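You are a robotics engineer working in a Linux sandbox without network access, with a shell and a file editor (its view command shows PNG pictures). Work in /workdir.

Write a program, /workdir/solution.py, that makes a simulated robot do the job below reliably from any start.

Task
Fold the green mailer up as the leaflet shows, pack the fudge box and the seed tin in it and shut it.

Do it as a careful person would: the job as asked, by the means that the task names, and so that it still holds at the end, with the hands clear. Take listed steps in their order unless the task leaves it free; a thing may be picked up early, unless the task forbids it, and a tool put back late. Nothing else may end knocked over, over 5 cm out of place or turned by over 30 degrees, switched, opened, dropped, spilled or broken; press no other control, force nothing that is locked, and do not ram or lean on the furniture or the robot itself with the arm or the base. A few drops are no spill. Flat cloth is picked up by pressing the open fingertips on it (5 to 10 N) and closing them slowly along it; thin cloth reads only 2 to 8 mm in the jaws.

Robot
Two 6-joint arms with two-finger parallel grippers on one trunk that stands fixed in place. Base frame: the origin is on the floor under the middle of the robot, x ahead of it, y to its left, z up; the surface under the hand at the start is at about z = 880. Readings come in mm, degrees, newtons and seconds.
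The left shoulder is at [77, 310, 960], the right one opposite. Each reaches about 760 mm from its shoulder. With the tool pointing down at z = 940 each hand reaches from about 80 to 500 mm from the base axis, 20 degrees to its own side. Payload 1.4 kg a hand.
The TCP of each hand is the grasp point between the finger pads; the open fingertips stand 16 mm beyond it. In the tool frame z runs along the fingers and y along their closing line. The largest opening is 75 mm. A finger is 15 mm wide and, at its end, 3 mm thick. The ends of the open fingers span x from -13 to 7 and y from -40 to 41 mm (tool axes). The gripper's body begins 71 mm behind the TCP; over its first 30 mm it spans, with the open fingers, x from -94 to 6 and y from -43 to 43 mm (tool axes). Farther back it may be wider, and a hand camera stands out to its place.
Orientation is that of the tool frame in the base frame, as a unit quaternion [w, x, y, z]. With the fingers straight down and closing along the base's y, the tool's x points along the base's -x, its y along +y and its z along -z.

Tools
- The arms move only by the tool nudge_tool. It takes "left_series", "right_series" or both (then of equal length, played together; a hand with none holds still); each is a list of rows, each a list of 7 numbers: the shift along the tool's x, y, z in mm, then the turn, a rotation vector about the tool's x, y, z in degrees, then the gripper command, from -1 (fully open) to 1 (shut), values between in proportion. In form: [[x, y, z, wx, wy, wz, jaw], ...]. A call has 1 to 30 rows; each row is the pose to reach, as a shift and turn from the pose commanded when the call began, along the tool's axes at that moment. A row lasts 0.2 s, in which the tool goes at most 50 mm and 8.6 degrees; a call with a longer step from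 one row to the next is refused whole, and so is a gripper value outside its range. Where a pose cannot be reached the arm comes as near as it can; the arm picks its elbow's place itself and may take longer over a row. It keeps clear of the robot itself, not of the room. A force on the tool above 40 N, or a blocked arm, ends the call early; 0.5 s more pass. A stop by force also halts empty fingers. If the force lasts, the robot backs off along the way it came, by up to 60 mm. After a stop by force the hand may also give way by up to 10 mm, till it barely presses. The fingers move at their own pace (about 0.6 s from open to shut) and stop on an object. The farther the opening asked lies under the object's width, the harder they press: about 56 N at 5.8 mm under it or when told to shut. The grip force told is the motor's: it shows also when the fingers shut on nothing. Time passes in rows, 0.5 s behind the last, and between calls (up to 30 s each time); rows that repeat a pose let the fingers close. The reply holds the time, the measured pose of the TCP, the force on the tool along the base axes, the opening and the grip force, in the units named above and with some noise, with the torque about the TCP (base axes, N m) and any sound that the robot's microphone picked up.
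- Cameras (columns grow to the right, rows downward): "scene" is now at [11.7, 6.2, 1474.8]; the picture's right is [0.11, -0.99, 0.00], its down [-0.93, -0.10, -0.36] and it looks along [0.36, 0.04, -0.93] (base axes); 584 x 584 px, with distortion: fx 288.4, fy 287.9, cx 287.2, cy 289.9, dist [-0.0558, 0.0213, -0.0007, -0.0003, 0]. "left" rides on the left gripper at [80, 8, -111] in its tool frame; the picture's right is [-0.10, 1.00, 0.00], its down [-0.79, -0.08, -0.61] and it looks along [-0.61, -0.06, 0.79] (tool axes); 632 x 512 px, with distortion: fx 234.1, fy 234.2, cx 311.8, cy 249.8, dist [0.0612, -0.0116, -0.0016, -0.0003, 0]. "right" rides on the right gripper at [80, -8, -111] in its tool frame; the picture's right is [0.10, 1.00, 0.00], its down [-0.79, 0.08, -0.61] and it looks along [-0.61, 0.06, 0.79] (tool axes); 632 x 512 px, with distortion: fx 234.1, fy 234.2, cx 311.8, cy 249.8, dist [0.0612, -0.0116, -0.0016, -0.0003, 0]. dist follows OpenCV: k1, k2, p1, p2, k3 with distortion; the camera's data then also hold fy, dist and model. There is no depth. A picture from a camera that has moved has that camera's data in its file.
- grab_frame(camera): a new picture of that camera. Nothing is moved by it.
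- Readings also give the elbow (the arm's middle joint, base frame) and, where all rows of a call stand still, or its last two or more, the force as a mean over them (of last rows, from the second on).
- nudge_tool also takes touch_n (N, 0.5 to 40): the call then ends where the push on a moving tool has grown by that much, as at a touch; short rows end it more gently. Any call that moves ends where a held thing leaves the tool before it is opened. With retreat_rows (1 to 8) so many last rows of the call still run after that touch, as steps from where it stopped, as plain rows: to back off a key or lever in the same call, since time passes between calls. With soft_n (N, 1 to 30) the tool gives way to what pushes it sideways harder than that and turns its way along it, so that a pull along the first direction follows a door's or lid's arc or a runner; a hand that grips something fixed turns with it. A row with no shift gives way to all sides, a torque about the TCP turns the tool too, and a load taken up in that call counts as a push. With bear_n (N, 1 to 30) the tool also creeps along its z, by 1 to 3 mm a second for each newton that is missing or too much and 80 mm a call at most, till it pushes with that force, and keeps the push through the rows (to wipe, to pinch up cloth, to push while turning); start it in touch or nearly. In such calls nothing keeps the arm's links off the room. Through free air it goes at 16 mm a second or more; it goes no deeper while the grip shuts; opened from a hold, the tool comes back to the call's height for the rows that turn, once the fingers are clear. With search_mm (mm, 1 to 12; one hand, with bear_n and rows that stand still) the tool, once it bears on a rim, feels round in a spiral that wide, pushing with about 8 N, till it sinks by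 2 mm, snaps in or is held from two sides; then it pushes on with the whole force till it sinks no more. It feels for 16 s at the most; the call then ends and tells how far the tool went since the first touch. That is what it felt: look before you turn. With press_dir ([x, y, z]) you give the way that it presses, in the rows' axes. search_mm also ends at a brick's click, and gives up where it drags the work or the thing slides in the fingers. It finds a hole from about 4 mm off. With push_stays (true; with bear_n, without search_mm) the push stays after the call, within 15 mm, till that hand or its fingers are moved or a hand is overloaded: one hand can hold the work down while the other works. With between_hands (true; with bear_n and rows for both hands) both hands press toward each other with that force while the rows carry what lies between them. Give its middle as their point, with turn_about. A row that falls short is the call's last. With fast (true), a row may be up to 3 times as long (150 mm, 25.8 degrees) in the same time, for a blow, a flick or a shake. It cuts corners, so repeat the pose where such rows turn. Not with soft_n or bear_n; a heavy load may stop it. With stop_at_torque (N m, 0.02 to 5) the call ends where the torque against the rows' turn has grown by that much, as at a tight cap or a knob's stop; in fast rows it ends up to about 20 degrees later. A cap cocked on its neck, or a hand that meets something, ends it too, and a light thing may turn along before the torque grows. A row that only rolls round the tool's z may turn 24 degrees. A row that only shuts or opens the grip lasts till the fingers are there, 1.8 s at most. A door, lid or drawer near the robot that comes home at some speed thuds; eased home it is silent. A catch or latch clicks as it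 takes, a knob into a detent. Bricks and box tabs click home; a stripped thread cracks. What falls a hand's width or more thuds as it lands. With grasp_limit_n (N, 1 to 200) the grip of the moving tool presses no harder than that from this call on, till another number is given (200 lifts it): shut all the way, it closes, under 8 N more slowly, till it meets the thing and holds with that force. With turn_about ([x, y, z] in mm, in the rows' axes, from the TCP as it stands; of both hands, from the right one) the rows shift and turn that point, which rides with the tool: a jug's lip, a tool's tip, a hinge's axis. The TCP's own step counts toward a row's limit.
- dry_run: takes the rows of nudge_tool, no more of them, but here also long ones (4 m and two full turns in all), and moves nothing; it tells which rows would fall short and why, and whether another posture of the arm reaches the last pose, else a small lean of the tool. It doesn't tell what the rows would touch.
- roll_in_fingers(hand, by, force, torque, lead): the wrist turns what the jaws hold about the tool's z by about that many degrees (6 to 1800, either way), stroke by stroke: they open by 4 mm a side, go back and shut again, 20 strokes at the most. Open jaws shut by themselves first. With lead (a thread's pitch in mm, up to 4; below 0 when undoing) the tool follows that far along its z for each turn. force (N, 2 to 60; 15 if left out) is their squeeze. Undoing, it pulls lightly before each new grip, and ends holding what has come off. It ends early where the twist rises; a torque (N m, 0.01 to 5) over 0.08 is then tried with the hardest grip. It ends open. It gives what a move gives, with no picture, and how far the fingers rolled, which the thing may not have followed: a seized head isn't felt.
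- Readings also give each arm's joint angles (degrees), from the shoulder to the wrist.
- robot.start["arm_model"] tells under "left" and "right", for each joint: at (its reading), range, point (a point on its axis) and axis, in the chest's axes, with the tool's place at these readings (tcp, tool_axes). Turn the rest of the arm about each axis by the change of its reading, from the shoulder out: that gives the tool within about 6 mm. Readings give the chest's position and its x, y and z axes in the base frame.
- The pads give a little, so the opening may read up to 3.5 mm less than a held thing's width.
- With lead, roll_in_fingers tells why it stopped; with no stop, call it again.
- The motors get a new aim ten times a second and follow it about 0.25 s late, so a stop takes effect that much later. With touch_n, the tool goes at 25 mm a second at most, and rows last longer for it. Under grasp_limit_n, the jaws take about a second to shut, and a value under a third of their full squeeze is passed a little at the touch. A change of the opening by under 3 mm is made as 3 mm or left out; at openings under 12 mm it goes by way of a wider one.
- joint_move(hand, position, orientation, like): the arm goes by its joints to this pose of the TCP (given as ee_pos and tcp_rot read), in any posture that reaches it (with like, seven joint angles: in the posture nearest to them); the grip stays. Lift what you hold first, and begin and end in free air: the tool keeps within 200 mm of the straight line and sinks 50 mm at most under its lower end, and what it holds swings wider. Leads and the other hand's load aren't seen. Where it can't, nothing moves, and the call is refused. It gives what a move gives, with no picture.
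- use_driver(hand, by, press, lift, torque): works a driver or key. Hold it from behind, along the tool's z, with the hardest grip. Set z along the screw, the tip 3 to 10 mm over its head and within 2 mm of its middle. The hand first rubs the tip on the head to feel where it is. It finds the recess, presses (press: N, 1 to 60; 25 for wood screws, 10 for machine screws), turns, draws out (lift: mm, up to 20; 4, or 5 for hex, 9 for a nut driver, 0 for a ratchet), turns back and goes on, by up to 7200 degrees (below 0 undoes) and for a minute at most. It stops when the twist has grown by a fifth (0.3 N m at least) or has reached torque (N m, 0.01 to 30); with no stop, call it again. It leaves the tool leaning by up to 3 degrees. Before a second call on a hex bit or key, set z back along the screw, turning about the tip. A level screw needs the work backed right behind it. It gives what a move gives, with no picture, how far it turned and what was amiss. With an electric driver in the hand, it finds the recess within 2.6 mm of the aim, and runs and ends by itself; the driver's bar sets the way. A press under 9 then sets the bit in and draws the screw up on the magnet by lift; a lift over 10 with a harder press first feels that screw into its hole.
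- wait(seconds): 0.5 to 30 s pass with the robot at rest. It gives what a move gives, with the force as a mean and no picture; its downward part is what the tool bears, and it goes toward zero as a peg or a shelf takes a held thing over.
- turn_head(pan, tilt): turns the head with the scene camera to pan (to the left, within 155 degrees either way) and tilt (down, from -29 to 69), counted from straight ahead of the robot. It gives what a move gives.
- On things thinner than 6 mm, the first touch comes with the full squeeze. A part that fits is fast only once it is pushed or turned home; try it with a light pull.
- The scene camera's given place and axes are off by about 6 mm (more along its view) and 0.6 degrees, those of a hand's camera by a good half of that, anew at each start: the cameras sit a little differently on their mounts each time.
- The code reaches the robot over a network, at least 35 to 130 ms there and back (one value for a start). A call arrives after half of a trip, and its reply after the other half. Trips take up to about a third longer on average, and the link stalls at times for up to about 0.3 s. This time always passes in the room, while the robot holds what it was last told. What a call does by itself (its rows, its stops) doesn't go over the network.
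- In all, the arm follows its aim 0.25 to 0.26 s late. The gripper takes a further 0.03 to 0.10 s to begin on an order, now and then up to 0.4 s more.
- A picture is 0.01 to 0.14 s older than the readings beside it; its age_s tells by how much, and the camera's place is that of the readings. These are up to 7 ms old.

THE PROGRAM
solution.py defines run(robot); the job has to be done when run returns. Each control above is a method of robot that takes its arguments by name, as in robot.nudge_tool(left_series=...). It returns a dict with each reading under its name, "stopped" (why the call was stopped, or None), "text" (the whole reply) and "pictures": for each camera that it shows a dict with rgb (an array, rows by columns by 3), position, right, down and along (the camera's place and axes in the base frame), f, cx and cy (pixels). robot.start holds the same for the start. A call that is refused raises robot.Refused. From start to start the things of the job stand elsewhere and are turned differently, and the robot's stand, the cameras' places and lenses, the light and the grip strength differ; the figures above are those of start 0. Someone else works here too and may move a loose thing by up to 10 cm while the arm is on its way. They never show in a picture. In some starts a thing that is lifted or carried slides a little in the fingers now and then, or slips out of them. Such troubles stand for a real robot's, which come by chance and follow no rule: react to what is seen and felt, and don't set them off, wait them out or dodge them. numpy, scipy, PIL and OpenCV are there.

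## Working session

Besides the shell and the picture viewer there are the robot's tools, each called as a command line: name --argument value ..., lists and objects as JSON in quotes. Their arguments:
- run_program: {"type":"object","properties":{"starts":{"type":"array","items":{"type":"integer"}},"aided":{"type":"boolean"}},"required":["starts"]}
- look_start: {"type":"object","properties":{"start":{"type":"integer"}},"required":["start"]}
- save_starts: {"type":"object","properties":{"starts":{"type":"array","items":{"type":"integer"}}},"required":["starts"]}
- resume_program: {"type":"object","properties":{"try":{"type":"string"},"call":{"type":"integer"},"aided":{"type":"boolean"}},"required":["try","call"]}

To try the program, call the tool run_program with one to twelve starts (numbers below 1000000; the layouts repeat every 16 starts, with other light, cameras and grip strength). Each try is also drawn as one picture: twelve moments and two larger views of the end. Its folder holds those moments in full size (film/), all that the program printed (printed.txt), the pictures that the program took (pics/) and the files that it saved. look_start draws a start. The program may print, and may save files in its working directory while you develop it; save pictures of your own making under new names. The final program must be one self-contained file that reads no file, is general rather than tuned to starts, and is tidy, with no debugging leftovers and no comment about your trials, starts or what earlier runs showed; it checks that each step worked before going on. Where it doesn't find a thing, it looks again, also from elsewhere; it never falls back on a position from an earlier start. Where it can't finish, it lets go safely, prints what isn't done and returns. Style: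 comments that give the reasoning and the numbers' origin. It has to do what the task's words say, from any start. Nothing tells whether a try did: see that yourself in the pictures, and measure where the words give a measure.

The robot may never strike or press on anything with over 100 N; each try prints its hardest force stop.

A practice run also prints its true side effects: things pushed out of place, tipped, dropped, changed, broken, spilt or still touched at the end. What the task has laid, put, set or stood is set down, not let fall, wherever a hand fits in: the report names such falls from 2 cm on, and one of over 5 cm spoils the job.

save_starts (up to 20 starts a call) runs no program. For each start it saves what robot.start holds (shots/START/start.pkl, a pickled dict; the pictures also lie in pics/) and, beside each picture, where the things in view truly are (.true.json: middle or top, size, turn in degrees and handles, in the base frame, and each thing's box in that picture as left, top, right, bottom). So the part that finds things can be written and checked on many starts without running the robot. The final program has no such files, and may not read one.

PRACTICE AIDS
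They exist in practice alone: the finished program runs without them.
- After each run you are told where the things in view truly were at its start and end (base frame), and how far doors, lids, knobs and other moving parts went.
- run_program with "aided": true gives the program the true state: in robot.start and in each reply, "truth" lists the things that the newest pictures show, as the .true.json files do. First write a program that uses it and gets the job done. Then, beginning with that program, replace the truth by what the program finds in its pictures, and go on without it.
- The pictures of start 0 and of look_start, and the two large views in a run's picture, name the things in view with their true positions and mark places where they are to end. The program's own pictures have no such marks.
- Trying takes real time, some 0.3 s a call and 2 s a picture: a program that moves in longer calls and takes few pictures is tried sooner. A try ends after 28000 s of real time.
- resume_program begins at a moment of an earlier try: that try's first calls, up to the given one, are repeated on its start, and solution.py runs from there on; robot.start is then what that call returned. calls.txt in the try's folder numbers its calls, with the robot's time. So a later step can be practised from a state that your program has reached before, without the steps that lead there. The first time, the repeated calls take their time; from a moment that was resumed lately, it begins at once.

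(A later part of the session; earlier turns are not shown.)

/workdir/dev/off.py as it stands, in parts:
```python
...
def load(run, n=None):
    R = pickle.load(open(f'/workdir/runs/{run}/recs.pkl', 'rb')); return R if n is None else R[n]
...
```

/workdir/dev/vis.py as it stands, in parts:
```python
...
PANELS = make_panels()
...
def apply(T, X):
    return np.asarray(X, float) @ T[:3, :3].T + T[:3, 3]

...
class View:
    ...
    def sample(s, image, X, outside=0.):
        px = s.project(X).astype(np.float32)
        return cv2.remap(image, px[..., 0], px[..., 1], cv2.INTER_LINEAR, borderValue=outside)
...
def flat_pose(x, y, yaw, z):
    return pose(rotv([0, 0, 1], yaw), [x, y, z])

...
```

resume_program --try "045_start0" --call 303 --aided true

```text
start 0: the program ran to its end; ended at 463 s after 10 calls; force stops 0; side effects: none; picture: runs/046_start0/film.png
truly, at the start (base frame, mm): green mailer middle [352.0, 92.0, 741.0], turned -76.0 degrees; fudge box middle [465.0, -228.0, 759.0], turned 94.0 degrees; green mailer inside top [356.0, 93.0, 743.0], turned -76.0 degrees; seed tin middle [565.0, -226.0, 758.0], turned 87.0 degrees; coffee bean beaker middle [390.0, -600.0, 920.0], turned 90.0 degrees; sponge middle [535.0, -505.0, 896.0]; green mailer left inner wall middle [299.0, 298.0, 741.0], turned to 0.0 degrees (shut 90.0, open 0.0); green mailer left wall top middle [308.0, 263.0, 741.0], turned to 0.0 degrees (shut 90.0, open 0.0); green mailer left outer wall middle [317.0, 229.0, 741.0], turned to 0.0 degrees (shut 90.0, open 0.0); green mailer left back ear middle [413.0, 247.0, 741.0], turned to 0.0 degrees (shut 90.0, open 0.0); green mailer left front ear middle [224.0, 198.0, 741.0], turned to -0.0 degrees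 (shut 90.0, open 0.0); green mailer left lid wing middle [513.0, 259.0, 741.0], turned to 0.0 degrees (shut 90.0, open 0.0); gift board middle [515.0, -227.0, 744.0], turned 91.0 degrees
truly, at the end (base frame, mm): green mailer middle [392.0, 76.0, 741.0], turned -104.0 degrees; fudge box middle [401.0, 105.0, 753.0], turned -14.0 degrees; green mailer lid middle [393.0, 76.0, 804.0], turned to 90.9 degrees (shut 90.0, open 0.0); green mailer front wall middle [327.0, 92.0, 774.0], turned to 89.2 degrees (shut 90.0, open 0.0); green mailer tuck flap middle [330.0, 92.0, 773.0], turned to 88.8 degrees (shut 90.0, open 0.0); green mailer left wall top middle [418.0, 178.0, 807.0], turned to 79.8 degrees (shut 90.0, open 0.0); green mailer right wall top middle [367.0, -26.0, 807.0], turned to 81.5 degrees (shut 90.0, open 0.0); green mailer left lid wing middle [416.0, 170.0, 780.0], turned to 89.1 degrees (shut 90.0, open 0.0); green mailer left inner wall middle [417.0, 174.0, 776.0], turned to 99.5 degrees (shut 90.0, open 0.0); green mailer back wall middle [456.0, 60.0, 774.0], turned to 91.2 degrees (shut 90.0, open 0.0); green mailer right outer wall middle [366.0, -29.0, 774.0], turned to 89.6 degrees (shut 90.0, open 0.0); coffee bean beaker middle [390.0, -600.0, 920.0], turned 90.0 degrees; sponge middle [535.0, -505.0, 896.0]; gift board middle [515.0, -227.0, 744.0], turned 91.0 degrees
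truly, parts that move: green mailer left inner wall turns from 90 (shut) to 0 (open) degrees: 0 at the start, 0 to 99.5 on the way, 99.5 at the end; green mailer left wall top turns from 90 (shut) to 0 (open) degrees: 0 at the start, 0 to 79.8 on the way, 79.8 at the end; green mailer left outer wall turns from 90 (shut) to 0 (open) degrees: 0 at the start, 0 to 89.7 on the way, 89.7 at the end; green mailer left back ear turns from 90 (shut) to 0 (open) degrees: 0 at the start, 0 to 0 on the way, 0 at the end; green mailer left front ear turns from 90 (shut) to 0 (open) degrees: -0 at the start, -0 to -0 on the way, -0 at the end; green mailer left lid wing turns from 90 (shut) to 0 (open) degrees: 0 at the start, 0 to 89.1 on the way, 89.1 at the end; green mailer tuck flap turns from 90 (shut) to 0 (open) degrees: 73.3 at the start, 72.4 to 111.7 on the way, 88.8 at the end; green mailer lid turns from 90 (shut) to 0 (open) degrees: 50.9 at the start, 50.9 to 90.9 on the way, 90.9 at the end
```

```bash
cd /workdir/dev; ./lg
```

```text
/workdir/runs/046_start0
[304 448.2] lid 76 l:[  1.6 -38.8  88. ] d[-1.6 -5.2 -2.7] F[-1 -3  3] w48.5 M[396, 75, 741] -103.0 0 BW=91.2 FW=89.4 LLW=89.0 L=72.6 RLW=102.8 TF=101.7
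[305 449.4] lid 84 l:[  1.2 -43.5  80.3] d[-1.2 -3.  -1.4] F[-1 -4  1] w48.5 M[394, 76, 741] -104.0 0 BW=91.2 FW=89.4 LLW=88.9 L=81.0 RLW=102.8 TF=97.3
[306 450.6] lid 90 l:[  0.7 -45.3  71.4] d[-3.  -2.3 -0.7] F[ 0 -3  2] w48.5 M[393, 76, 741] -104.0 0 BW=91.2 FW=89.2 LLW=89.1 L=89.1 RLW=102.8 TF=90.6
[307 452.8] press l:[ -1.1 -45.6  67.8] d[-6.6 -3.4 -3.8] F[1 3 9] w48.3 M[393, 76, 741] -104.0 0 BW=91.2 FW=89.2 LLW=89.1 L=90.9 RLW=102.8 TF=88.7
[309 456.1] up l:[  0.1 -47.5 131. ] d[-0.1  1.5  2. ] F[ 0  0 -2] w48.5 M[393, 76, 741] -104.0 0 BW=91.2 FW=89.2 LLW=89.1 L=90.9 RLW=102.8 TF=88.8
[311 458.9] seen M[392, 76, 741] -104.0 0 BW=91.2 FW=89.2 LLW=89.1 L=90.9 RLW=102.7 TF=88.8
[313 462.6] seen M[392, 76, 741] -104.0 0 BW=91.2 FW=89.2 LLW=89.1 L=90.9 RLW=102.7 TF=88.8
```

```bash
cd /workdir; ls runs/038_start0/pics runs/039_start0/pics runs/046_start0/pics | grep png | tr '\n' ' '; cat dev/mont.py; python3 -c "
from PIL import Image
fs=['runs/038_start0/pics/250_right.png','runs/038_start0/pics/256_right.png','runs/038_start0/pics/274_scene.png','runs/046_start0/pics/308_right.png']
W=Image.new('RGB',(1264,1096))
for i,f in enumerate(fs): W.paste(Image.open(f),((i%2)*632,(i//2)*512))
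W.save('v/m.png')"; cat runs/038_start0/pics/250_right.json
```

```text
315_scene.png 317_right.png 321_right.png 323_right.png 327_right.png 330_right.png 334_right.png 336_right.png 340_right.png 342_scene.png 344_scene.png 351_scene.png 355_scene.png 357_scene.png 359_scene.png 380_right.png 385_right.png 389_scene.png 391_scene.png import sys
from PIL import Image, ImageDraw
out=sys.argv[1]; cols=int(sys.argv[2]); sc=float(sys.argv[3]); fs=sys.argv[4:]
ims=[Image.open(f).convert('RGB') for f in fs]
w=int(max(i.width for i in ims)*sc); h=int(max(i.height for i in ims)*sc)
rows=(len(ims)+cols-1)//cols
W=Image.new('RGB',(w*cols,h*rows))
for k,(im,f) in enumerate(zip(ims,fs)):
    im=im.resize((int(im.width*sc),int(im.height*sc)),Image.LANCZOS)
    ImageDraw.Draw(im).text((3,3),f.split('/')[-1],fill=(255,0,255))
    W.paste(im,(w*(k%cols),h*(k//cols)))
W.save(out)Traceback (most recent call last):
  File "<string>", line 5, in <module>
    for i,f in enumerate(fs): W.paste(Image.open(f),((i%2)*632,(i//2)*512))
                                      ~~~~~~~~~~^^^
    fp = builtins.open(filename, "rb")
FileNotFoundError: [Errno 2] No such file or directory: 'runs/038_start0/pics/250_right.png'
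cat: runs/038_start0/pics/250_right.json: No such file or directory
```

View /workdir/v/m.png

```text
The path /workdir/v/m.png does not exist. Please provide a valid path.
```

```bash
cd /workdir; python3 dev/mont.py v/m.png 2 1 runs/038_start0/pics/{317_right,323_right,342_scene}.png runs/046_start0/pics/389_scene.png; cat runs/038_start0/pics/317_right.json | tr -d '\n '
```

```text
{"position":[473.5,-376.1,900.7],"right":[-0.9912,-0.1322,-0.0004],"down":[-0.0597,0.4446,0.8938],"along":[-0.118,0.8859,-0.4485],"f":234.1,"cx":311.8,"cy":249.8,"fy":234.2,"dist":[0.0612,-0.0116,-0.0016,-0.0003,0],"model":"radial","age_s":0.03}
```

View /workdir/v/m.png

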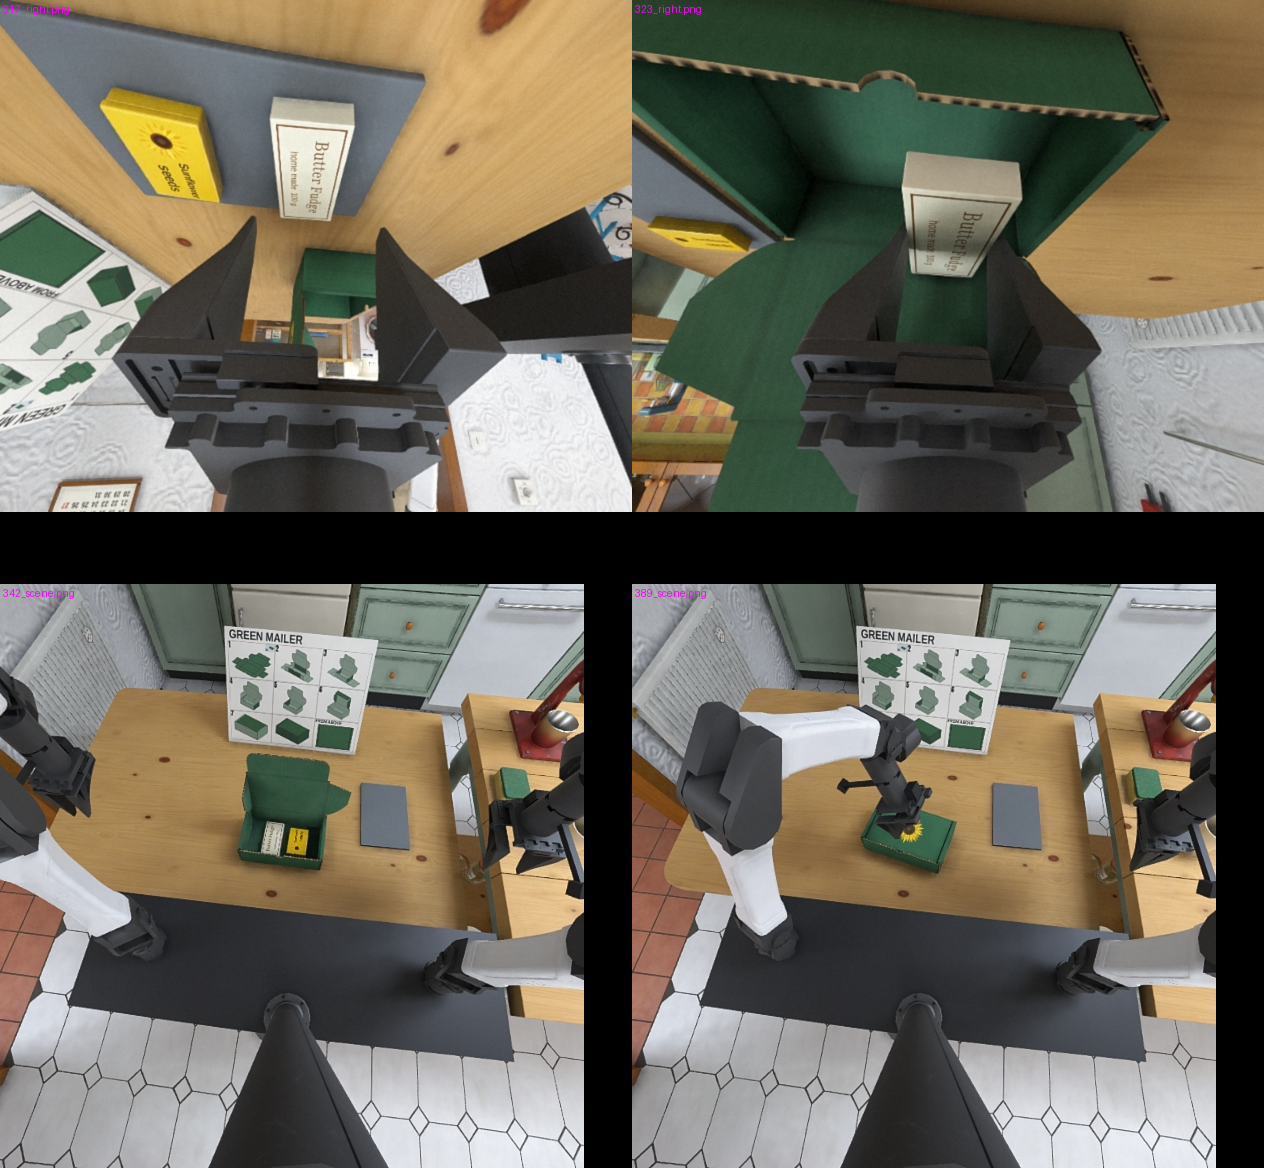

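```bash
cd /workdir/dev; cat > t7.py <<'E'
exec(open('off.py').read()); import json
from PIL import Image, ImageDraw
W=Image.new('RGB',(4*330,4*250))
for s in range(16):
    r=pickle.load(open(f'/workdir/shots/{s}/start.pkl','rb')); v=View(r['pictures']['scene'])
    Y,X=np.meshgrid(np.arange(850,-470,-4.),np.arange(900,-100,-4.))
    im=np.stack([v.sample(v.rgb[...,c].astype(np.float32),np.stack([X,Y,0*X+741],-1)) for c in range(3)],-1).astype(np.uint8)
    im=Image.fromarray(im); d=ImageDraw.Draw(im); d.text((3,3),str(s),fill=(255,0,255))
    for x in (0,200,400,600): d.line([(0,(900-x)/4),(8,(900-x)/4)],fill=(255,0,0)); 
    for y in (-300,0,300,600): d.line([((850-y)/4,242),((850-y)/4,250)],fill=(255,0,0))
    M=flat_pose(400,130,-90,0)
    for p in PANELS.values():
        q=apply(M,[(*a,0) for a in p[3]]); d.polygon([((850-y)/4,(900-x)/4) for x,y,_ in q],outline=(255,255,0))
    W.paste(im,(330*(s%4),250*(s//4)))
W.save('/workdir/v/m.png')
E
python3 t7.py
```

```text
(no output)
```

View /workdir/v/m.png

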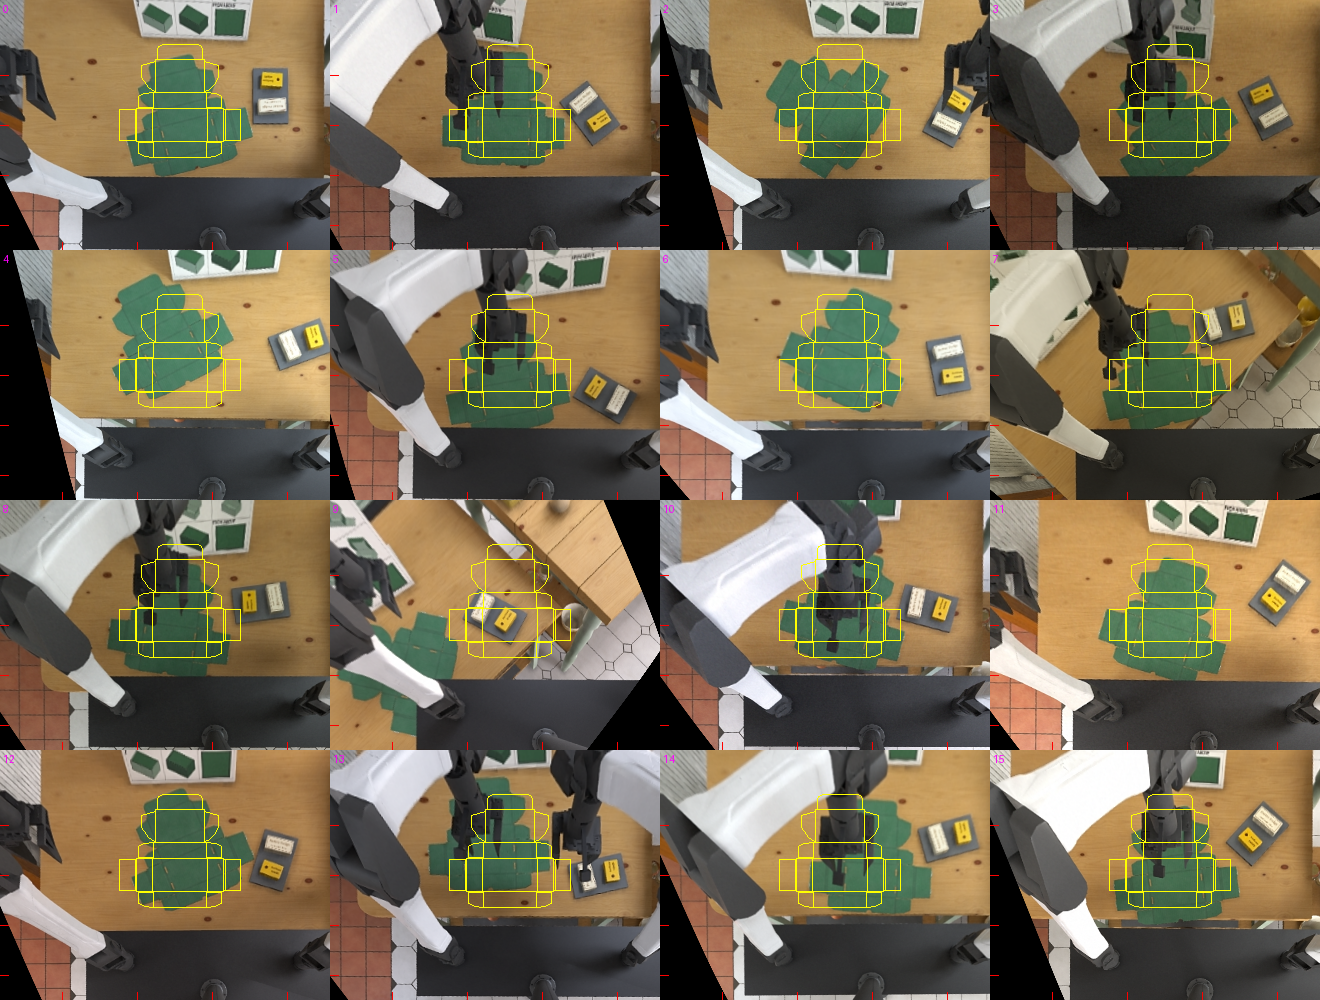

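```bash
cd /workdir/dev; for r in 011 012 013 014 015 016 017 018 019 020 021 022; do echo "== $r $(head -1 ../runs/${r}_start0/solution.py | cut -c1-22)"; awk '/^def run\(robot\)/{p=1} p' ../runs/${r}_start0/solution.py | wc -l; done; for r in 015 016 017 018 019; do echo "== $r"; awk '/^def run\(robot\)/{p=1} p' ../runs/${r}_start0/solution.py; done
```

```text
== 011 STATE = {'n': 84, 'cmd
15
== 012 STATE = {'n': 84, 'cmd
15
== 013 STATE = {'n': 84, 'cmd
24
== 014 STATE = {'n': 84, 'cmd
19
== 015 STATE = {'n': 97, 'cmd
20
== 016 STATE = {'n': 115, 'cm
12
== 017 STATE = None
28
== 018 STATE = {'n': 118, 'cm
14
== 019 STATE = {'n': 124, 'cm
21
== 020 STATE = {'n': 128, 'cm
19
== 021 STATE = {'n': 134, 'cm
12
== 022 STATE = {'n': 134, 'cm
12
== 015
def run(robot):
    b = Bot(robot); M = mailer(b)
    def P(z, x, p, y=0): return M @ ftip(tool(z, x), p, y)
    zr, xr = [0, sind(6), -cosd(6)], [1., 0, 0]
    def Q(v, z, F=(0, 0, 0)): return loaded('right', P(zr, xr, [24, v, z], 37.5), M[:3, :3] @ F, apply(M, [24, v, z]))
    say = lambda l: b.say(l, M, ['right'], 37.5)
    for a, f in ((35, 5), (45, 3)):
        b.go(right=[Q(-128 + 64 * (1 - cosd(a)), -3 + 64 * sind(a), [0, f, 0])], step=6); say('up')
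    b.go(right=[Q(-120, 30), Q(-140, 15)], step=8); say('released')
    b.call('wait', seconds=2); say('waited')
    def arc(a, r=54): return [34, -64 - r * cosd(a) - 4 * sind(a), r * sind(a) - 4 * cosd(a)]
    def Z(a): l = max(25 - max(a - 60, 0) * 0.3, 0); return [-0.3, sind(l), -cosd(l)]
    b.go(right=[(P(Z(0), xr, [34, -142, 2]), 1)], hold=2)
    b.go(right=[P(Z(0), xr, [34, -124, 2])]); b.say('under', M, ['right'])
    for a in (70, 95, 120, 145, 170):
        way = [P(Z(c), xr, arc(c)) for c in range(max(20, a - 75), a + 1, 5)]
        b.go(right=way, step=25); b.say(f'fold {a}', M, ['right'])
        b.go(right=way[::-2], step=25); b.say('back', M, ['right'])
    b.call('wait', seconds=3); b.say('waited', M, ['right'])
    b.snap('right')
== 016
def run(robot):
    b = Bot(robot); M = mailer(b); W = Frame(M)
    b.go(right=[W('right', [34, -64 - 56 * cosd(a), 56 * sind(a) - 4], [-0.3, 0.1, -1], U) for a in (110, 90, 70, 50)] + [W('right', [34, -125, 45], [0, 0.1, -1], U)], step=15); b.say('released', M, ['right'])
    b.call('wait', seconds=3); b.say('waited', M, ['right'])
    b.snap('right')
    b.go(left=[W('left', [16, 38, 10], [0.7, -0.3, -1], -U), W('left', [-120, 60, 80], [0.7, -0.3, -1], -U)],
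         right=[W('right', [34, -125, 80], -Z, U, w=45), W('right', [30, -64, 80], -Z, U)], step=25)
    b.go(right=[W('right', [30, -64, 30], -Z, U)]); b.go(right=[W('right', [30, -64, 30], -Z, U, w=0)]); b.say('pinched', M, ['right'])
    G = flat_pose(400, 130, -55, 740.)
    b.go(left=[Frame(G)('left', [-112, 230, 90], -Z, U, w=75)], right=[Frame(G)('right', [30, -64, 30], -Z, U)], step=25); b.say('moved', G, ['right'])
    b.go(right=[Frame(G)('right', [30, -64, 30], -Z, U, w=30)]); b.go(right=[Frame(G)('right', [30, -64, 85], -Z, U)]); b.say('off', G, ['right'])
    b.snap('left', 'scene')
== 017
def run(robot):
    b = Bot(robot); rng = np.random.default_rng(0); out = []
    def rand(h, lo, hi, lean):
        while True:
            z = rotv([*rng.normal(size=2), 0], rng.uniform(0, lean)) @ -Z
            T = ftip(tool(z, np.array([*rng.normal(size=2), 0])), rng.uniform(lo, hi))
            if ik(h, T)[1] > 8: return T
    def shift(T, d): return pose(np.eye(3), d) @ T
    def dry(ways):
        k = {}
        for h, w in ways.items():
            q0, q1 = ik(h, b.cmd[h])[0], ik(h, w[0])[0]
            ways[h] = w = [fk(h, q0 + (q1 - q0) * t) for t in (.25, .5, .75)] + w
            A = inv(b.cmd[h]); k[h + '_series'] = [[*map(float, (A @ T)[:3, 3]), *map(float, rvec((A @ T)[:3, :3])), 1.] for T in w]
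        try: r = robot.dry_run(**k)
        except robot.Refused as e: r = dict(text='REFUSED ' + str(e))
        out.append((ways, r['text'], [k for k in r])); pickle.dump(out, open('dry.pkl', 'wb'))
    for i in range(70):
        T = rand('right', [380, -300, 742], [400, 100, 830], 45)
        w = [shift(T, [-12 * k, 0, 0]) for k in range(22)]
        dry({'right': [T for T in w if ik('right', T)[1] > 1]})
    for i in range(130):
        A = rand('left', [330, 230, 742], [520, 260, 900], 55); B = rand('right', [330, -130, 742], [480, -100, 900], 55)
        if A[1, 2] > 0.3 or B[1, 2] < -0.3: continue
        w = [(shift(A, [0, -8 * k, 0]), shift(B, [0, 6 * k, 0])) for k in range(26)]
        w = [p for p in w if ik('left', p[0])[1] > 1 and ik('right', p[1])[1] > 1]
        dry({'left': [p[0] for p in w], 'right': [p[1] for p in w]})
    print(time.time() - b.t0)
== 018
def run(robot):
    b = Bot(robot); M = mailer(b); W = Frame(M); b.cmd['right'] = b.reading('right')
    zr = [-0.5, 0, -1]; say = lambda l: b.say(l, M, ['right'])
    def arc(a, off, r=54): return W('right', [60, -64 - r * cosd(a) - off * sind(a), r * sind(a) - off * cosd(a)], zr, U)
    zl = [0.8, 0, -1]
    b.go(left=[W('left', [16, 38, 10], [0.7, -0.3, -1], -U), W('left', [-70, 20, 10], zl, -U), W('left', [-70, 20, 1], zl, -U, F=[0, 0, -18])], right=[arc(55, 4)])
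    for top, hold in ((160, 0), (160, 5)):
        b.go(right=[arc(a, 4 - (a - 55) / 8) for a in range(55, top + 1, 10)], step=25); say('folded')
        if hold: b.call('wait', seconds=hold); say('held')
        b.go(right=[arc(a, 4) for a in range(top - 10, 54, -15)], step=25); say('released')
    b.go(right=[arc(70, 4, 80), arc(115, 0, 80), arc(115, 0)], step=25)
    for low in (55, 20):
        b.go(right=[arc(a, -4 - (100 - a) / 8) for a in range(100, low - 1, -10)], step=25); say('opened')
        b.go(right=[arc(a, -4) for a in range(low + 15, 116, 15)], step=25); say('released')
== 019
def run(robot):
    b = Bot(robot); M = mailer(b); W = Frame(M); zp = [0, 0.1, -1]
    b.go(left=[W('left', [-70, 20, 15], [0.8, 0, -1], -U), W('left', [-150, 60, 110], [0.3, 0, -1], -U)],
         right=[W('right', [50, -100, 80], -Z, U), W('right', [30, -72, 80], zp, U, w=40)], step=25)
    b.go(right=[W('right', [30, -68, 30], zp, U)]); b.go(right=[W('right', [30, -68, 30], zp, U, w=0)]); b.say('pinched', M, ['right'])
    G = flat_pose(335, 130, -85, 740.)
    b.go(right=[Frame(G)('right', [30, -68, 30], zp, U)], step=15); b.say('moved', G, ['right'])
    b.go(right=[Frame(G)('right', [30, -68, 30], zp, U, w=30)]); b.go(right=[Frame(G)('right', [30, -72, 85], zp, U)]); b.say('off', G, ['right'])
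    M = mailer(b); W = Frame(M)
    zh = [0, 0.15, -1]; zl = [0, -sind(6), -cosd(6)]; y = -37.5
    Q = lambda v, z, F=None: W('left', [-114, v, z], zl, U, y, F)
    swing(b, right=(W('right', [30, -35, 90], zh, U), 1), left=(Q(259, 40), -1))
    b.go(right=[W('right', [30, -35, 8], zh, U), W('right', [30, -35, 1], zh, U, F=[0, 0, -20])], left=[Q(259, 5), Q(259, -6)], step=15); b.say('hold', M, ['right'])
    say = lambda l: b.say(l, M, ['left'], y)
    say('down'); z0 = where(b, 'left', M, y)[2]; b.snap('left')
    b.go(left=[Q(252, z0, [0, -1, -4]), Q(252, z0, [0, -5, -5])], step=6); say('edge')
    v0 = where(b, 'left', M, y)[1]
    for a in (5, 15, 25, 35):
        w = a * 0.4
        b.go(left=[Q(v0 - 65 * (1 - cosd(w)) - 120 * (1 - cosd(w + a)), z0 + 65 * sind(w) + 120 * sind(w + a), [0, -4 * cosd(a), -4 * sind(a)])], step=10); say('up')
    b.snap('left')
```

```bash
cd /workdir/dev; for r in 014 020 021 022 023; do echo "== $r $(head -1 ../runs/${r}_start0/solution.py | cut -c1-22)"; awk '/^def run\(robot\)/{p=1} p' ../runs/${r}_start0/solution.py; done; ./lg ../runs/014_start0 | cut -c1-170 | head -24;  ./lg ../runs/023_start0 | cut -c1-200 | head -20
```

```text
== 014 STATE = {'n': 84, 'cmd
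def run(robot):
    b = Bot(robot); M = mailer(b)
    def P(z, x, p, y=0): return M @ ftip(tool(z, x), p, y)
    zl = [0.7, -0.3, -1]
    def H(F): return loaded('left', P(zl, [-1., 0, 0], [20, 45, 1]), M[:3, :3] @ F, apply(M, [20, 45, 1]))
    b.go(left=[P(zl, [-1., 0, 0], [30, 20, 12]), P(zl, [-1., 0, 0], [20, 45, 12]), H([0, 0, -5]), H([0, 0, -25])]); b.say('hold', M)
    for lean, pre in ((6, 7), (6, 10), (6, 13)):
        zr, xr = [0, sind(lean), -cosd(lean)], [1., 0, 0]
        def Q(v, z, F=(0, 0, 0)): return loaded('right', P(zr, xr, [24, v, z], 37.5), M[:3, :3] @ F, apply(M, [24, v, z]))
        say = lambda l: b.say(l, M, ['right'], 37.5)
        b.go(right=[Q(-133, 15), Q(-133, 0), Q(-133, -6)], step=15); say(f'down {lean}')
        z0 = where(b, 'right', M, 37.5)[2]
        b.go(right=[Q(-128, z0, [0, 2, -4]), Q(-128, z0, [0, pre, -6])], left=[H([0, -pre / 3, -25])], step=6); say('edge'); b.say('', M, ['left'])
        for a in (1, 3, 5, 7, 10, 13, 17, 22, 28):
            b.go(right=[Q(-128 + 64 * (1 - cosd(a)), z0 + 64 * sind(a), [0, pre, 0])], step=6); say('up')
            if where(b, 'right', M, 37.5)[1] > -120 + 64 * (1 - cosd(a)): break
        if b.ang.get('front wall', 0) > 8: break
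        b.go(right=[Q(-133, 30)], left=[H([0, 0, -25])]); M = mailer(b)
    b.snap('right')
== 020 STATE = {'n': 128, 'cm
def run(robot):
    b = Bot(robot); M = mailer(b); W = Frame(M)
    def fork(a, l, phi, off=0., w=25, u=-122): return M @ frames({'back': a, 'lid': l, 'wing L': w})['wing L'] @ ftip(tool([cosd(phi), sind(phi), 0], -V), [u, 212, off])
    roll = M @ about([108, 0, 0], V, 8) @ inv(M); A = b.at('right')
    entry = M @ ftip(rotv(V, 33) @ tool([cosd(15), sind(15), 0], -V), [-122, 212, 32])
    back = lambda T, d, up=0: pose(np.eye(3), [0, 0, up]) @ T @ pose(np.eye(3), [0, 0, -d])
    swing(b, left=(back(entry, 55, -15), J(40)))
    b.go(right=[roll @ A]); b.say('rolled', M); b.snap('left')
    b.go(left=[entry]); b.say('in', M, ['left'])
    zh = [0, -0.1, -1]
    b.go(right=[A], hold=1); b.go(right=[(A, J(35))], hold=1); b.say('unrolled', M)
    b.go(right=[W('right', [10, -35, 20], zh, U, 17.5), W('right', [10, -35, 1], zh, U, 17.5, F=[0, 0, -22])], left=[(entry, J(30))]); b.say('hold', M)
    b.snap('left')
    for a, l, phi in ((15, 8, 15), (28, 13, 8), (40, 15, -8), (52, 17, -22), (62, 19, -28)):
        b.go(left=[push('left', fork(a, l, phi, 13), 1.3 * (M[:3, :3] @ [0, -sind(a + l), cosd(a + l)]))], step=30); b.say(f'arc {a}', M, ['left'])
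    b.go(left=[(fork(62, 19, -28), 1)], hold=1); b.say('pinched', M, ['left']); b.snap('left')
    for a, l, F in ((80, 10, [0, -2, 0]), (100, -5, [0, -4, -1]), (120, -25, [0, -3, -4]), (138, -45, [0, -2, -6])):
        b.go(left=[push('left', fork(a, l, -28), M[:3, :3] @ F)], step=15); b.say(f'drive {a}', M)
    b.snap('left', 'scene')
== 021 STATE = {'n': 134, 'cm
def run(robot):
    b = Bot(robot); M = mailer(b); W = Frame(M)
    def fork(a, l, phi, off=0., w=25, u=-122): return M @ frames({'back': a, 'lid': l, 'wing L': w})['wing L'] @ ftip(tool([cosd(phi), sind(phi), 0], -V), [u, 212, off])
    zh = [-0.35, -0.08, -1]
    b.go(right=[W('right', [20, -35, 20], zh, U, 17.5), W('right', [20, -35, 1], zh, U, 17.5, F=[0, 0, -22])], left=[(b.aim('left'), J(30))]); b.say('hold', M)
    b.snap('left')
    for a, l, phi in ((15, 8, 15), (28, 13, 8), (40, 15, -8), (52, 17, -22), (62, 19, -28)):
        b.go(left=[push('left', fork(a, l, phi, 13), 1.3 * (M[:3, :3] @ [0, -sind(a + l), cosd(a + l)]))], step=30); b.say(f'arc {a}', M, ['left'])
    b.go(left=[(fork(62, 19, -28), 1)], hold=1); b.say('pinched', M, ['left']); b.snap('left')
    for a, l, F in ((80, 10, [0, -2, 0]), (100, -5, [0, -4, -1]), (120, -25, [0, -3, -4]), (138, -45, [0, -2, -6])):
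        b.go(left=[push('left', fork(a, l, -28), M[:3, :3] @ F)], step=15); b.say(f'drive {a}', M)
    b.snap('left', 'scene')
== 022 STATE = {'n': 134, 'cm
def run(robot):
    b = Bot(robot); M = mailer(b); W = Frame(M)
    def fork(a, l, phi, off=0., w=25, u=-122): return M @ frames({'back': a, 'lid': l, 'wing L': w})['wing L'] @ ftip(tool([cosd(phi), sind(phi), 0], -V), [u, 212, off])
    zh = [-0.35, -0.08, -1]
    b.go(right=[W('right', [20, -35, 20], zh, U, -17.5), W('right', [20, -35, 1], zh, U, -17.5, F=[0, 0, -22])], left=[(b.aim('left'), J(30))]); b.say('hold', M)
    b.snap('left')
    for a, l, phi in ((15, 8, 15), (28, 13, 8), (40, 15, -8), (52, 17, -22), (62, 19, -28)):
        b.go(left=[push('left', fork(a, l, phi, 13), 1.3 * (M[:3, :3] @ [0, -sind(a + l), cosd(a + l)]))], step=30); b.say(f'arc {a}', M, ['left'])
    b.go(left=[(fork(62, 19, -28), 1)], hold=1); b.say('pinched', M, ['left']); b.snap('left')
    for a, l, F in ((80, 10, [0, -2, 0]), (100, -5, [0, -4, -1]), (120, -25, [0, -3, -4]), (138, -45, [0, -2, -6])):
        b.go(left=[push('left', fork(a, l, -28), M[:3, :3] @ F)], step=15); b.say(f'drive {a}', M)
    b.snap('left', 'scene')
== 023 STATE = {'n': 145, 'cm
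def run(robot):
    b = Bot(robot); M = mailer(b); W = Frame(M)
    def fork(a, l, phi, off=0., w=25, u=-122): return M @ frames({'back': a, 'lid': l, 'wing L': w})['wing L'] @ ftip(tool([cosd(phi), sind(phi), 0], -V), [u, 212, off])
    for a, l, F in ((95, -15, [0, -6, 0]), (100, -30, [0, -7, -2]), (120, -50, [0, -6, -6]), (138, -65, [0, -4, -10])):
        b.go(left=[push('left', fork(a, l, -28), M[:3, :3] @ F)], step=15); b.say(f'drive {a} {l}', M); print(b.r['left_ft_torque'], rvec(inv(b.aim('left'))[:3,:3] @ b.at('left')[:3,:3]))
    b.snap('left')
    b.call('wait', seconds=4); b.say('held', M, ['left'])
    b.go(left=[fork(110, -40, -28), fork(85, -20, -28)], step=15); b.say('back', M, ['left'])
    b.go(left=[(fork(85, -20, -28), -1)], hold=2); b.say('open', M, ['left'])
    b.snap('left')
../runs/014_start0
[85 91.1] hold l:[15.8 39.4 -3.5] d[-26.4   6.6 -25.4] F[-1  1 29] w0.0 r:[ 39.9 -98.2  21.6] d[0.1 0.6 0.3] F[-3  3 -1] w74.5 M[414, 105, 741] -79.0 0
[86 92.7] down 6 r:[  23.4 -132.3   -2.6] d[ 0.6 -0.7 -3.4] F[0 0 1] w74.5 M[414, 105, 741] -79.0 0
[87 94.3] edge r:[  24.4 -125.8   -2.9] d[-3.4 22.4 -1.4] F[  4 -10   0] w75.0 M[414, 105, 741] -79.0 0
[87 94.3]  l:[16.2 38.1 -4.2] d[-27.6  -1.4 -24.4] F[ 0  3 29] w0.0 M[414, 105, 741] -79.0 0
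[88 95.3] up r:[  24.4 -125.4   -0.2] d[-2.9 23.6  1.9] F[-4 -3 -2] w75.0 M[414, 105, 741] -79.0 0 FW=2.4
[89 96.1] up r:[  24.3 -125.1    1.3] d[-2.8 23.4  2.6] F[-2 -5 -4] w75.0 M[414, 105, 741] -79.0 0 FW=3.7
[90 96.9] up r:[  24.5 -125.4    3.1] d[-3.  23.8  3. ] F[ 0 -9 -4] w75.0 M[414, 105, 741] -79.0 0 FW=5.5
[91 97.7] up r:[  24.1 -125.2    5. ] d[-2.7 23.7  3.3] F[-1 -6 -4] w75.0 M[414, 105, 741] -79.0 0 FW=7.0
[92 98.5] up r:[  24.2 -124.6    8. ] d[-2.7 23.6  3.6] F[ 0 -7 -4] w75.0 M[414, 105, 742] -79.0 0 FW=9.5
[93 99.3] up r:[  24.2 -124.    11.6] d[-2.6 23.7  3.2] F[-5 -1 -6] w75.0 M[414, 105, 742] -79.0 0 FW=12.5
[94 100.1] up r:[  24.1 -123.1   14.7] d[-2.4 23.9  4.4] F[-2 -6 -4] w75.0 M[414, 105, 742] -79.0 0 FW=15.4
[95 100.9] up r:[  24.2 -121.3   20.6] d[-2.5 24.   3.8] F[ 2 -8 -4] w75.0 M[414, 105, 742] -79.0 0 FW=21.0
[96 101.9] up r:[  24.3 -118.9   26.5] d[-2.4 24.3  4. ] F[-1 -5 -4] w75.0 M[414, 105, 742] -79.0 0 FW=26.6
../runs/023_start0
[146 190.6] drive 95 -15 l:[-128.3   67.6  138. ] d[ 12.9 -19.7   4.3] F[-5  0  0] w2.2 r:[ 25.8 -65.3  -3. ] d[  9.1  -8.  -14.8] F[ 2  0 26] w34.9 M[352, 115, 742] -89.0 0 BW=86.0 FW=83.3 LLW=30.5 L
[-0.29, -0.38, 0.37] [-4.5  1.2  5.2]
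[147 191.6] drive 100 -30 l:[-128.3   82.5  137.2] d[  9.7 -30.9   0. ] F[-5  0  4] w2.2 r:[ 25.8 -65.3  -3. ] d[  9.1  -8.  -14.8] F[ 1 -2 27] w34.9 M[352, 115, 741] -89.0 0 BW=80.3 FW=83.3 LLW=29.3 
[-0.01, -0.52, 0.22] [-4.9 -1.8  8.6]
[148 192.6] drive 120 -50 l:[-128.8   73.6  134.2] d[  4.5 -42.9 -11. ] F[-7  6 14] w2.2 r:[ 25.7 -65.3  -3. ] d[  9.2  -8.  -14.8] F[ 1 -1 28] w34.9 M[352, 115, 741] -89.0 0 BW=81.3 FW=83.3 LLW=29.0
[0.09, -0.44, 0.3] [-5.1 -5.3 10.6]
[149 193.5] drive 138 -65 l:[-130.    65.1  127.7] d[ -0.  -51.9 -22.3] F[-8  6 21] w2.2 r:[ 25.7 -65.3  -3. ] d[  9.2  -8.  -14.8] F[ 2 -1 28] w34.9 M[352, 115, 741] -89.0 0 BW=80.0 FW=83.3 LLW=28.2 
[-0.09, -0.51, 0.37] [-4.7 -8.3 12.3]
[151 198.2] held l:[-129.9   64.9  127.6] d[ -0.1 -51.7 -22.2] F[-7  4 21] w2.2 M[352, 115, 741] -89.0 0 BW=80.0 FW=83.3 LLW=28.2 L=6.6
[152 200.2] back l:[-128.5  104.3  134.8] d[ 8.8 -7.6  7.3] F[-3  0 -1] w2.0 M[352, 115, 742] -89.0 0 BW=69.6 FW=83.3 LLW=28.4
[153 202.0] open l:[-121.7   98.2  139. ] d[ 2.  -1.5  3.1] F[-1  2  1] w75.0 M[352, 115, 741] -89.0 0 BW=59.6 FW=83.3 LLW=23.4
```

```bash
cd /workdir/dev; for r in 024 025 026; do echo "== $r $(head -1 ../runs/${r}_start0/solution.py | cut -c1-22)"; awk '/^def run\(robot\)/{p=1} p' ../runs/${r}_start0/solution.py;  ./lg ../runs/${r}_start0 | cut -c1-220 | head -14; done; ./lg ../runs/015_start0 | cut -c1-170 | head -24
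```

```text
== 024 STATE = {'n': 153, 'cm
def run(robot):
    b = Bot(robot); M = mailer(b); L = lambda *a, **k: P('left', M, *a, **k); R = lambda *a, **k: P('right', M, *a, **k)
    ol, oh = (55, 15, -45), (-30, 10, -105)
    def lid(a, l, u=-100, off=-7, F=0): return L(apply(frames({'back': a, 'lid': l})['lid'], [u, 205, off]), ol, F * np.array([0, -sind(a + l), cosd(a + l)]))
    b.go(left=[back(b.aim('left'), 60)], right=[back(b.at('right'), 0, 90)], step=30)
    swing(b, left=(lid(58, 0, -180, -20), 1), right=(R([170, -20, 70], oh), 1))
    b.go(left=[lid(58, 0, -100, -20)], right=[R([170, -20, 8], oh), R([170, -20, 1], oh, [0, 0, -25])], step=25); b.say('hold', M); b.snap('left')
    for a, l in ((80, 8), (100, 11), (120, 13), (130, 14), (138, 15)):
        b.go(left=[lid(a, l, F=2)], step=30); b.say(f'arc {a}', M, ['left'])
    b.snap('left'); b.call('wait', seconds=4); b.say('held', M)
    b.go(left=[lid(a, 5) for a in (120, 100, 70)], step=30); b.say('back', M, ['left']); b.snap('left')
../runs/024_start0
[156 207.5] hold l:[-100.1  156.2  104.4] d[0.1 0.6 2.4] F[ 1 -2  0] w0.0 r:[182.9 -31.3  -7. ] d[ 28.   -3.8 -22.5] F[ 6 -1 31] w0.0 M[349, 113, 742] -89.0 0 BW=35.6 FW=83.2 LLW=17.8
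[158 208.8] arc 80 l:[-98.7  82.8 133.5] d[-0.7  1.1  3.2] F[-2  5 -2] w0.0 M[349, 113, 742] -89.0 0 BW=35.6 LLW=17.8
[159 209.8] arc 100 l:[-98.7  31.  131. ] d[-1.6  0.6  1.6] F[-2  4 -1] w0.0 M[349, 113, 742] -89.0 0 BW=35.6 LLW=17.8
[160 211.0] arc 120 l:[-99.6 -14.9 110.9] d[-1.5  0.4  0. ] F[ 1 -2  0] w0.0 M[349, 113, 742] -89.0 0 BW=35.6 FW=83.2
[161 211.8] arc 130 l:[-100.4  -33.3   95. ] d[-1.1 -0.5 -0.6] F[1 0 0] w0.0 M[349, 113, 742] -89.0 0 BW=35.6 FW=83.2
   gaps arm/plate/joint [294.  50.  34.]
[162 212.6] arc 138 l:[-100.2  -46.3   79.5] d[-1.6 -0.5 -0.9] F[0 0 2] w0.0 M[349, 113, 742] -89.0 0 BW=35.6 FW=83.2
[164 217.3] held l:[-100.1  -46.6   79.4] d[-1.7 -0.2 -0.8] F[ 1 -1  1] w0.0 r:[182.6 -31.   -6.9] d[ 28.3  -4.1 -22.7] F[ 6 -1 31] w0.0 M[349, 113, 742] -89.0 0 BW=35.6 FW=83.2
[165 219.5] back l:[-101.8  114.4  127.8] d[1.8 0.1 2.4] F[ 1 -4  1] w0.0 M[349, 113, 742] -89.0 0 BW=35.6 LLW=17.8
== 025 STATE = {'n': 166, 'cm
def run(robot):
    b = Bot(robot); M = mailer(b); L = lambda *a, **k: P('left', M, *a, **k); R = lambda *a, **k: P('right', M, *a, **k)
    ol, oh = (55, 15, -45), (-30, 10, -105)
    def lid(a, l, u=-100, off=-7, F=0): return L(apply(frames({'back': a, 'lid': l})['lid'], [u, 205, off]), ol, F * np.array([0, -sind(a + l), cosd(a + l)]))
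    b.go(left=[lid(70, 5, -185), lid(35, 0, -185, -25), lid(35, 0, -110, -20)], step=30); b.say('under', M, ['left'])
    for a, l in ((55, 6), (80, 8), (100, 11), (120, 13), (130, 14), (138, 15)):
        b.go(left=[lid(a, l, F=1.5)], step=30); b.say(f'arc {a}', M, ['left'])
    b.snap('left'); b.call('wait', seconds=4); b.say('held', M)
    b.go(left=[lid(a, 5) for a in (120, 100, 80, 55)], step=20); b.say('back', M, ['left']); b.snap('left')
../runs/025_start0
[167 222.2] under l:[-110.4  191.1   60.2] d[0.4 0.3 2.9] F[-4  7 -3] w0.0 M[349, 113, 742] -89.0 0 BW=36.5 FW=83.2 LLW=19.5
[168 223.4] arc 55 l:[-99.9 143.6 111.9] d[ 1.1 -0.   3.9] F[-4  5 -2] w0.0 M[349, 113, 749] -89.0 3 BW=55.3 LLW=23.9
[169 224.6] arc 80 l:[-99.5  87.7 134.6] d[-0.  -3.   2.2] F[-2  5 -2] w0.0 M[349, 113, 751] -89.0 4 BW=81.6 LLW=22.0 L=2.7
[170 225.6] arc 100 l:[-101.    36.3  131.2] d[ 0.8 -3.7  2.1] F[-2  6 -2] w0.0 M[349, 113, 747] -89.0 3 LLW=21.8 L=4.4
[171 226.6] arc 120 l:[-100.3   -9.8  111.2] d[-0.5 -3.9  0.7] F[-2  4 -2] w0.0 M[349, 113, 742] -89.0 0 LLW=19.6 L=5.2
[172 227.4] arc 130 l:[-100.2  -28.9   95.5] d[-0.9 -4.1 -0.1] F[-1  2  3] w0.0 M[349, 113, 742] -89.0 0 LLW=19.5 L=5.2
   gaps arm/plate/joint [291.  48.  34.]
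[173 228.2] arc 138 l:[-99.9 -42.   81.4] d[-1.4 -4.1 -1.7] F[-2  2  5] w0.0 M[349, 113, 742] -89.0 0 LLW=19.5 L=13.0 RBE=-2.1
[175 232.8] held l:[-100.   -42.4   81.3] d[-1.3 -3.7 -1.6] F[0 1 3] w0.0 r:[180.4 -27.5  -7. ] d[ 28.5  -4.6 -22.6] F[ 7 -1 30] w0.0 M[349, 113, 742] -89.0 0 LBE=-5.8 LLW=19.5 L=11.0 RBE=-5.8
[176 236.1] back l:[-99.9 146.4 112.3] d[-0.1  0.1  1.1] F[ 1 -6  1] w0.0 M[349, 113, 742] -89.0 0 BW=76.1 LLW=19.3
== 026 STATE = {'n': 177, 'cm
def run(robot):
    b = Bot(robot); M = mailer(b); L = lambda *a, **k: P('left', M, *a, **k); R = lambda *a, **k: P('right', M, *a, **k)
    def ear(sg, th, r=45, off=7, F=0., z=32):
        d = np.array([-cosd(th), -sg * sind(th), 0]); n = np.array([-sind(th), sg * cosd(th), 0]); t = np.clip(th / 110, 0, 1)
        o = (50, 10, -110) if sg < 0 else (55 - 10 * t, 25 * t, -60 - 50 * t)
        return L(np.array([-105, sg * 70, z]) + r * d + off * n, o, -F * n)
    b.go(left=[L([-190, 146, 112], (55, 15, -45)), ear(1, -25, 85), ear(1, -25)], step=30); b.say('behind', M, ['left'])
    for th in (45, 90, 120, 145):
        b.go(left=[ear(1, t, F=1) for t in range(th - 30, th + 1, 15)], step=30); b.say(f'back ear {th}', M, ['left'])
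    b.snap('left'); b.call('wait', seconds=1.5); b.say('held', M, ['left'])
    b.go(left=[ear(1, t) for t in (130, 110, 90, 70, 50)], step=30); b.say('released', M, ['left'])
    b.go(left=[L([-190, 0, 40], (50, 10, -110)), ear(-1, -20, 90), ear(-1, -20)], step=30); b.say('in front', M, ['left'])
    for th in (45, 90, 120, 145):
        b.go(left=[ear(-1, t, F=1) for t in range(th - 30, th + 1, 15)], step=30); b.say(f'front ear {th}', M, ['left'])
    b.snap('left'); b.call('wait', seconds=1.5); b.say('held', M, ['left'])
    b.go(left=[ear(-1, t) for t in (130, 110, 90, 70, 50)] + [L([-190, -20, 80], (50, 10, -110))], step=30); b.say('released', M, ['left']); b.snap('left')
../runs/026_start0
[178 238.6] behind l:[-142.7   93.4   29.8] d[-0.1  2.   2.2] F[-3  5 -3] w0.0 M[349, 114, 742] -89.0 0 BW=76.1 LLW=19.2
[179 240.4] back ear 45 l:[-140.8   44.2   29.9] d[ 0.3 -3.1  2.9] F[-3  2 -2] w0.0 M[348, 114, 742] -89.0 0 BW=81.8 LBE=45.6 LLW=19.2
   near l 6 rack/wing L:-9@5
[180 242.2] back ear 90 l:[-110.4   25.9   31.9] d[ 0.2 -1.6  1.4] F[-4  2 -2] w0.0 M[348, 114, 743] -89.0 1 BW=81.6 LBE=87.2 LLW=26.9
   near l 4 rack/wing L:-12@2 body/wing L:2@3
[181 243.6] back ear 120 l:[-90.1  29.4  31.3] d[ 2.9 -0.8  2.1] F[-6  3 -2] w0.0 M[348, 113, 752] -89.0 4 BW=81.5 LBE=116.2 LLW=59.5 ROW=2.0 RWT=2.2
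   near l 3 rack/wing L:-13@0 body/wing L:-8@2
[182 244.8] back ear 145 l:[-73.6  39.   31.2] d[2.  2.  2.1] F[-5 -3  1] w0.0 M[348, 113, 753] -89.0 5 BW=72.6 LBE=141.7 LLW=91.9 RWT=2.4
[184 247.0] held l:[-73.5  39.2  31.2] d[1.9 1.8 2. ] F[-3 -3  3] w0.0 M[348, 113, 753] -89.0 5 BW=72.6 LBE=141.8 LLW=92.1 RWT=2.4
   near l 8 rack/wing L:3@0
[185 249.2] released l:[-139.8   39.6   30.7] d[0.5 0.4 1.3] F[ 3 -4  2] w0.0 M[348, 114, 742] -89.0 0 BW=76.6 LBE=78.1 LLW=49.2
   gaps arm/plate/joint [342.  28.  33.]
   >> ["left hand out of reach, approached as far as the arm can: row 7 (row 7: the arm would meet the robot's body; short by 9.0 mm and 0.0 degrees)"]
../runs/015_start0
[98 102.8] up r:[  24.3 -115.7   33.4] d[-1.8 17.7  2.2] F[ 3 -8 -3] w75.0 M[414, 105, 742] -79.0 0 FW=34.0
[99 103.8] up r:[ 22.1 -99.2  45.2] d[ 1.1  1.  -2. ] F[ 3 -3  0] w74.5 M[414, 105, 741] -79.0 0 FW=12.3
[100 106.0] released r:[  26.  -139.5   15.3] d[-2.  -0.5 -0.3] F[-3  4 -1] w74.5 M[414, 105, 741] -79.0 0 FW=12.3
[101 108.6] waited r:[  26.  -139.6   15.3] d[-2.  -0.4 -0.3] F[-2  4  0] w74.5 M[414, 105, 741] -79.0 0 FW=12.3
[103 111.2] under r:[  34.1 -128.6    1.6] d[-0.1  4.6  0.4] F[ 2 -6  4] w0.0 M[414, 105, 741] -79.0 0 FW=7.4
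[104 114.0] fold 70 r:[  34.2 -106.3   43.3] d[-0.2 20.1  6.1] F[  1 -10   2] w0.0 M[414, 105, 741] -79.0 0 FW=48.9
[105 115.8] back r:[  33.9 -126.1   12.4] d[ 0.1 10.   2.3] F[ 0 -4  4] w0.0 M[414, 105, 741] -79.0 0 FW=16.9
[106 119.6] fold 95 r:[ 34.8 -87.5  54.2] d[-0.8 24.3 -0. ] F[  3 -10   8] w0.0 M[414, 105, 741] -79.0 0 FW=69.0
[107 121.8] back r:[  34.9 -118.7   20.5] d[-0.9  4.1 -1.3] F[1 0 2] w0.0 M[414, 105, 741] -79.0 0 FW=32.0
[108 125.6] fold 120 r:[ 36.8 -56.4  49.4] d[-2.8 15.9 -0.7] F[ 2 -8  2] w0.0 M[414, 105, 741] -79.0 0 FW=99.4
[109 127.8] back r:[  35.6 -103.5   38.8] d[-1.6  1.7 -0. ] F[-3  4 -2] w0.0 M[414, 105, 741] -79.0 0 FW=53.2
   >> ['right hand out of reach, approached as far as the arm can: row 16 (row 16: the arm would meet the other arm; short by 7.0 mm and 2.0 degrees)']
[110 131.6] fold 145 r:[ 37.1 -40.8  43.2] d[0. 0. 0.] F[ 3 -8  4] w0.0 M[414, 104, 741] -79.0 0 FW=119.4
   >> ['right hand out of reach, approached as far as the arm can: row 1 (row 1: the arm would meet the other arm; short by 21.0 mm and 1.0 degrees)']
[111 132.4] back r:[ 37.1 -40.8  43.2] d[0. 0. 0.] F[ 3 -8  3] w0.0 M[414, 104, 741] -79.0 0 FW=119.4
   >> ['right hand out of reach, approached as far as the arm can: row 12 (row 12: the arm would meet the other arm; short by 7.0 mm and 2.0 degrees)']
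[112 135.4] fold 170 r:[ 34.8 -32.4  39.7] d[0. 0. 0.] F[ 2 -6  3] w0.0 M[414, 104, 741] -79.0 0 FW=129.5
   >> ['right hand out of reach, approached as far as the arm can: row 1 (row 1: the arm would meet the other arm; short by 17.0 mm and 1.0 degrees)']
[113 136.2] back r:[ 34.9 -32.3  39.6] d[0. 0. 0.] F[ 1 -7  2] w0.0 M[414, 104, 741] -79.0 0 FW=129.5
[114 139.8] waited r:[ 34.9 -32.2  39.6] d[-0.  -0.1 -0. ] F[ 1 -6  2] w0.0 M[414, 104, 741] -79.0 0 FW=129.8
```

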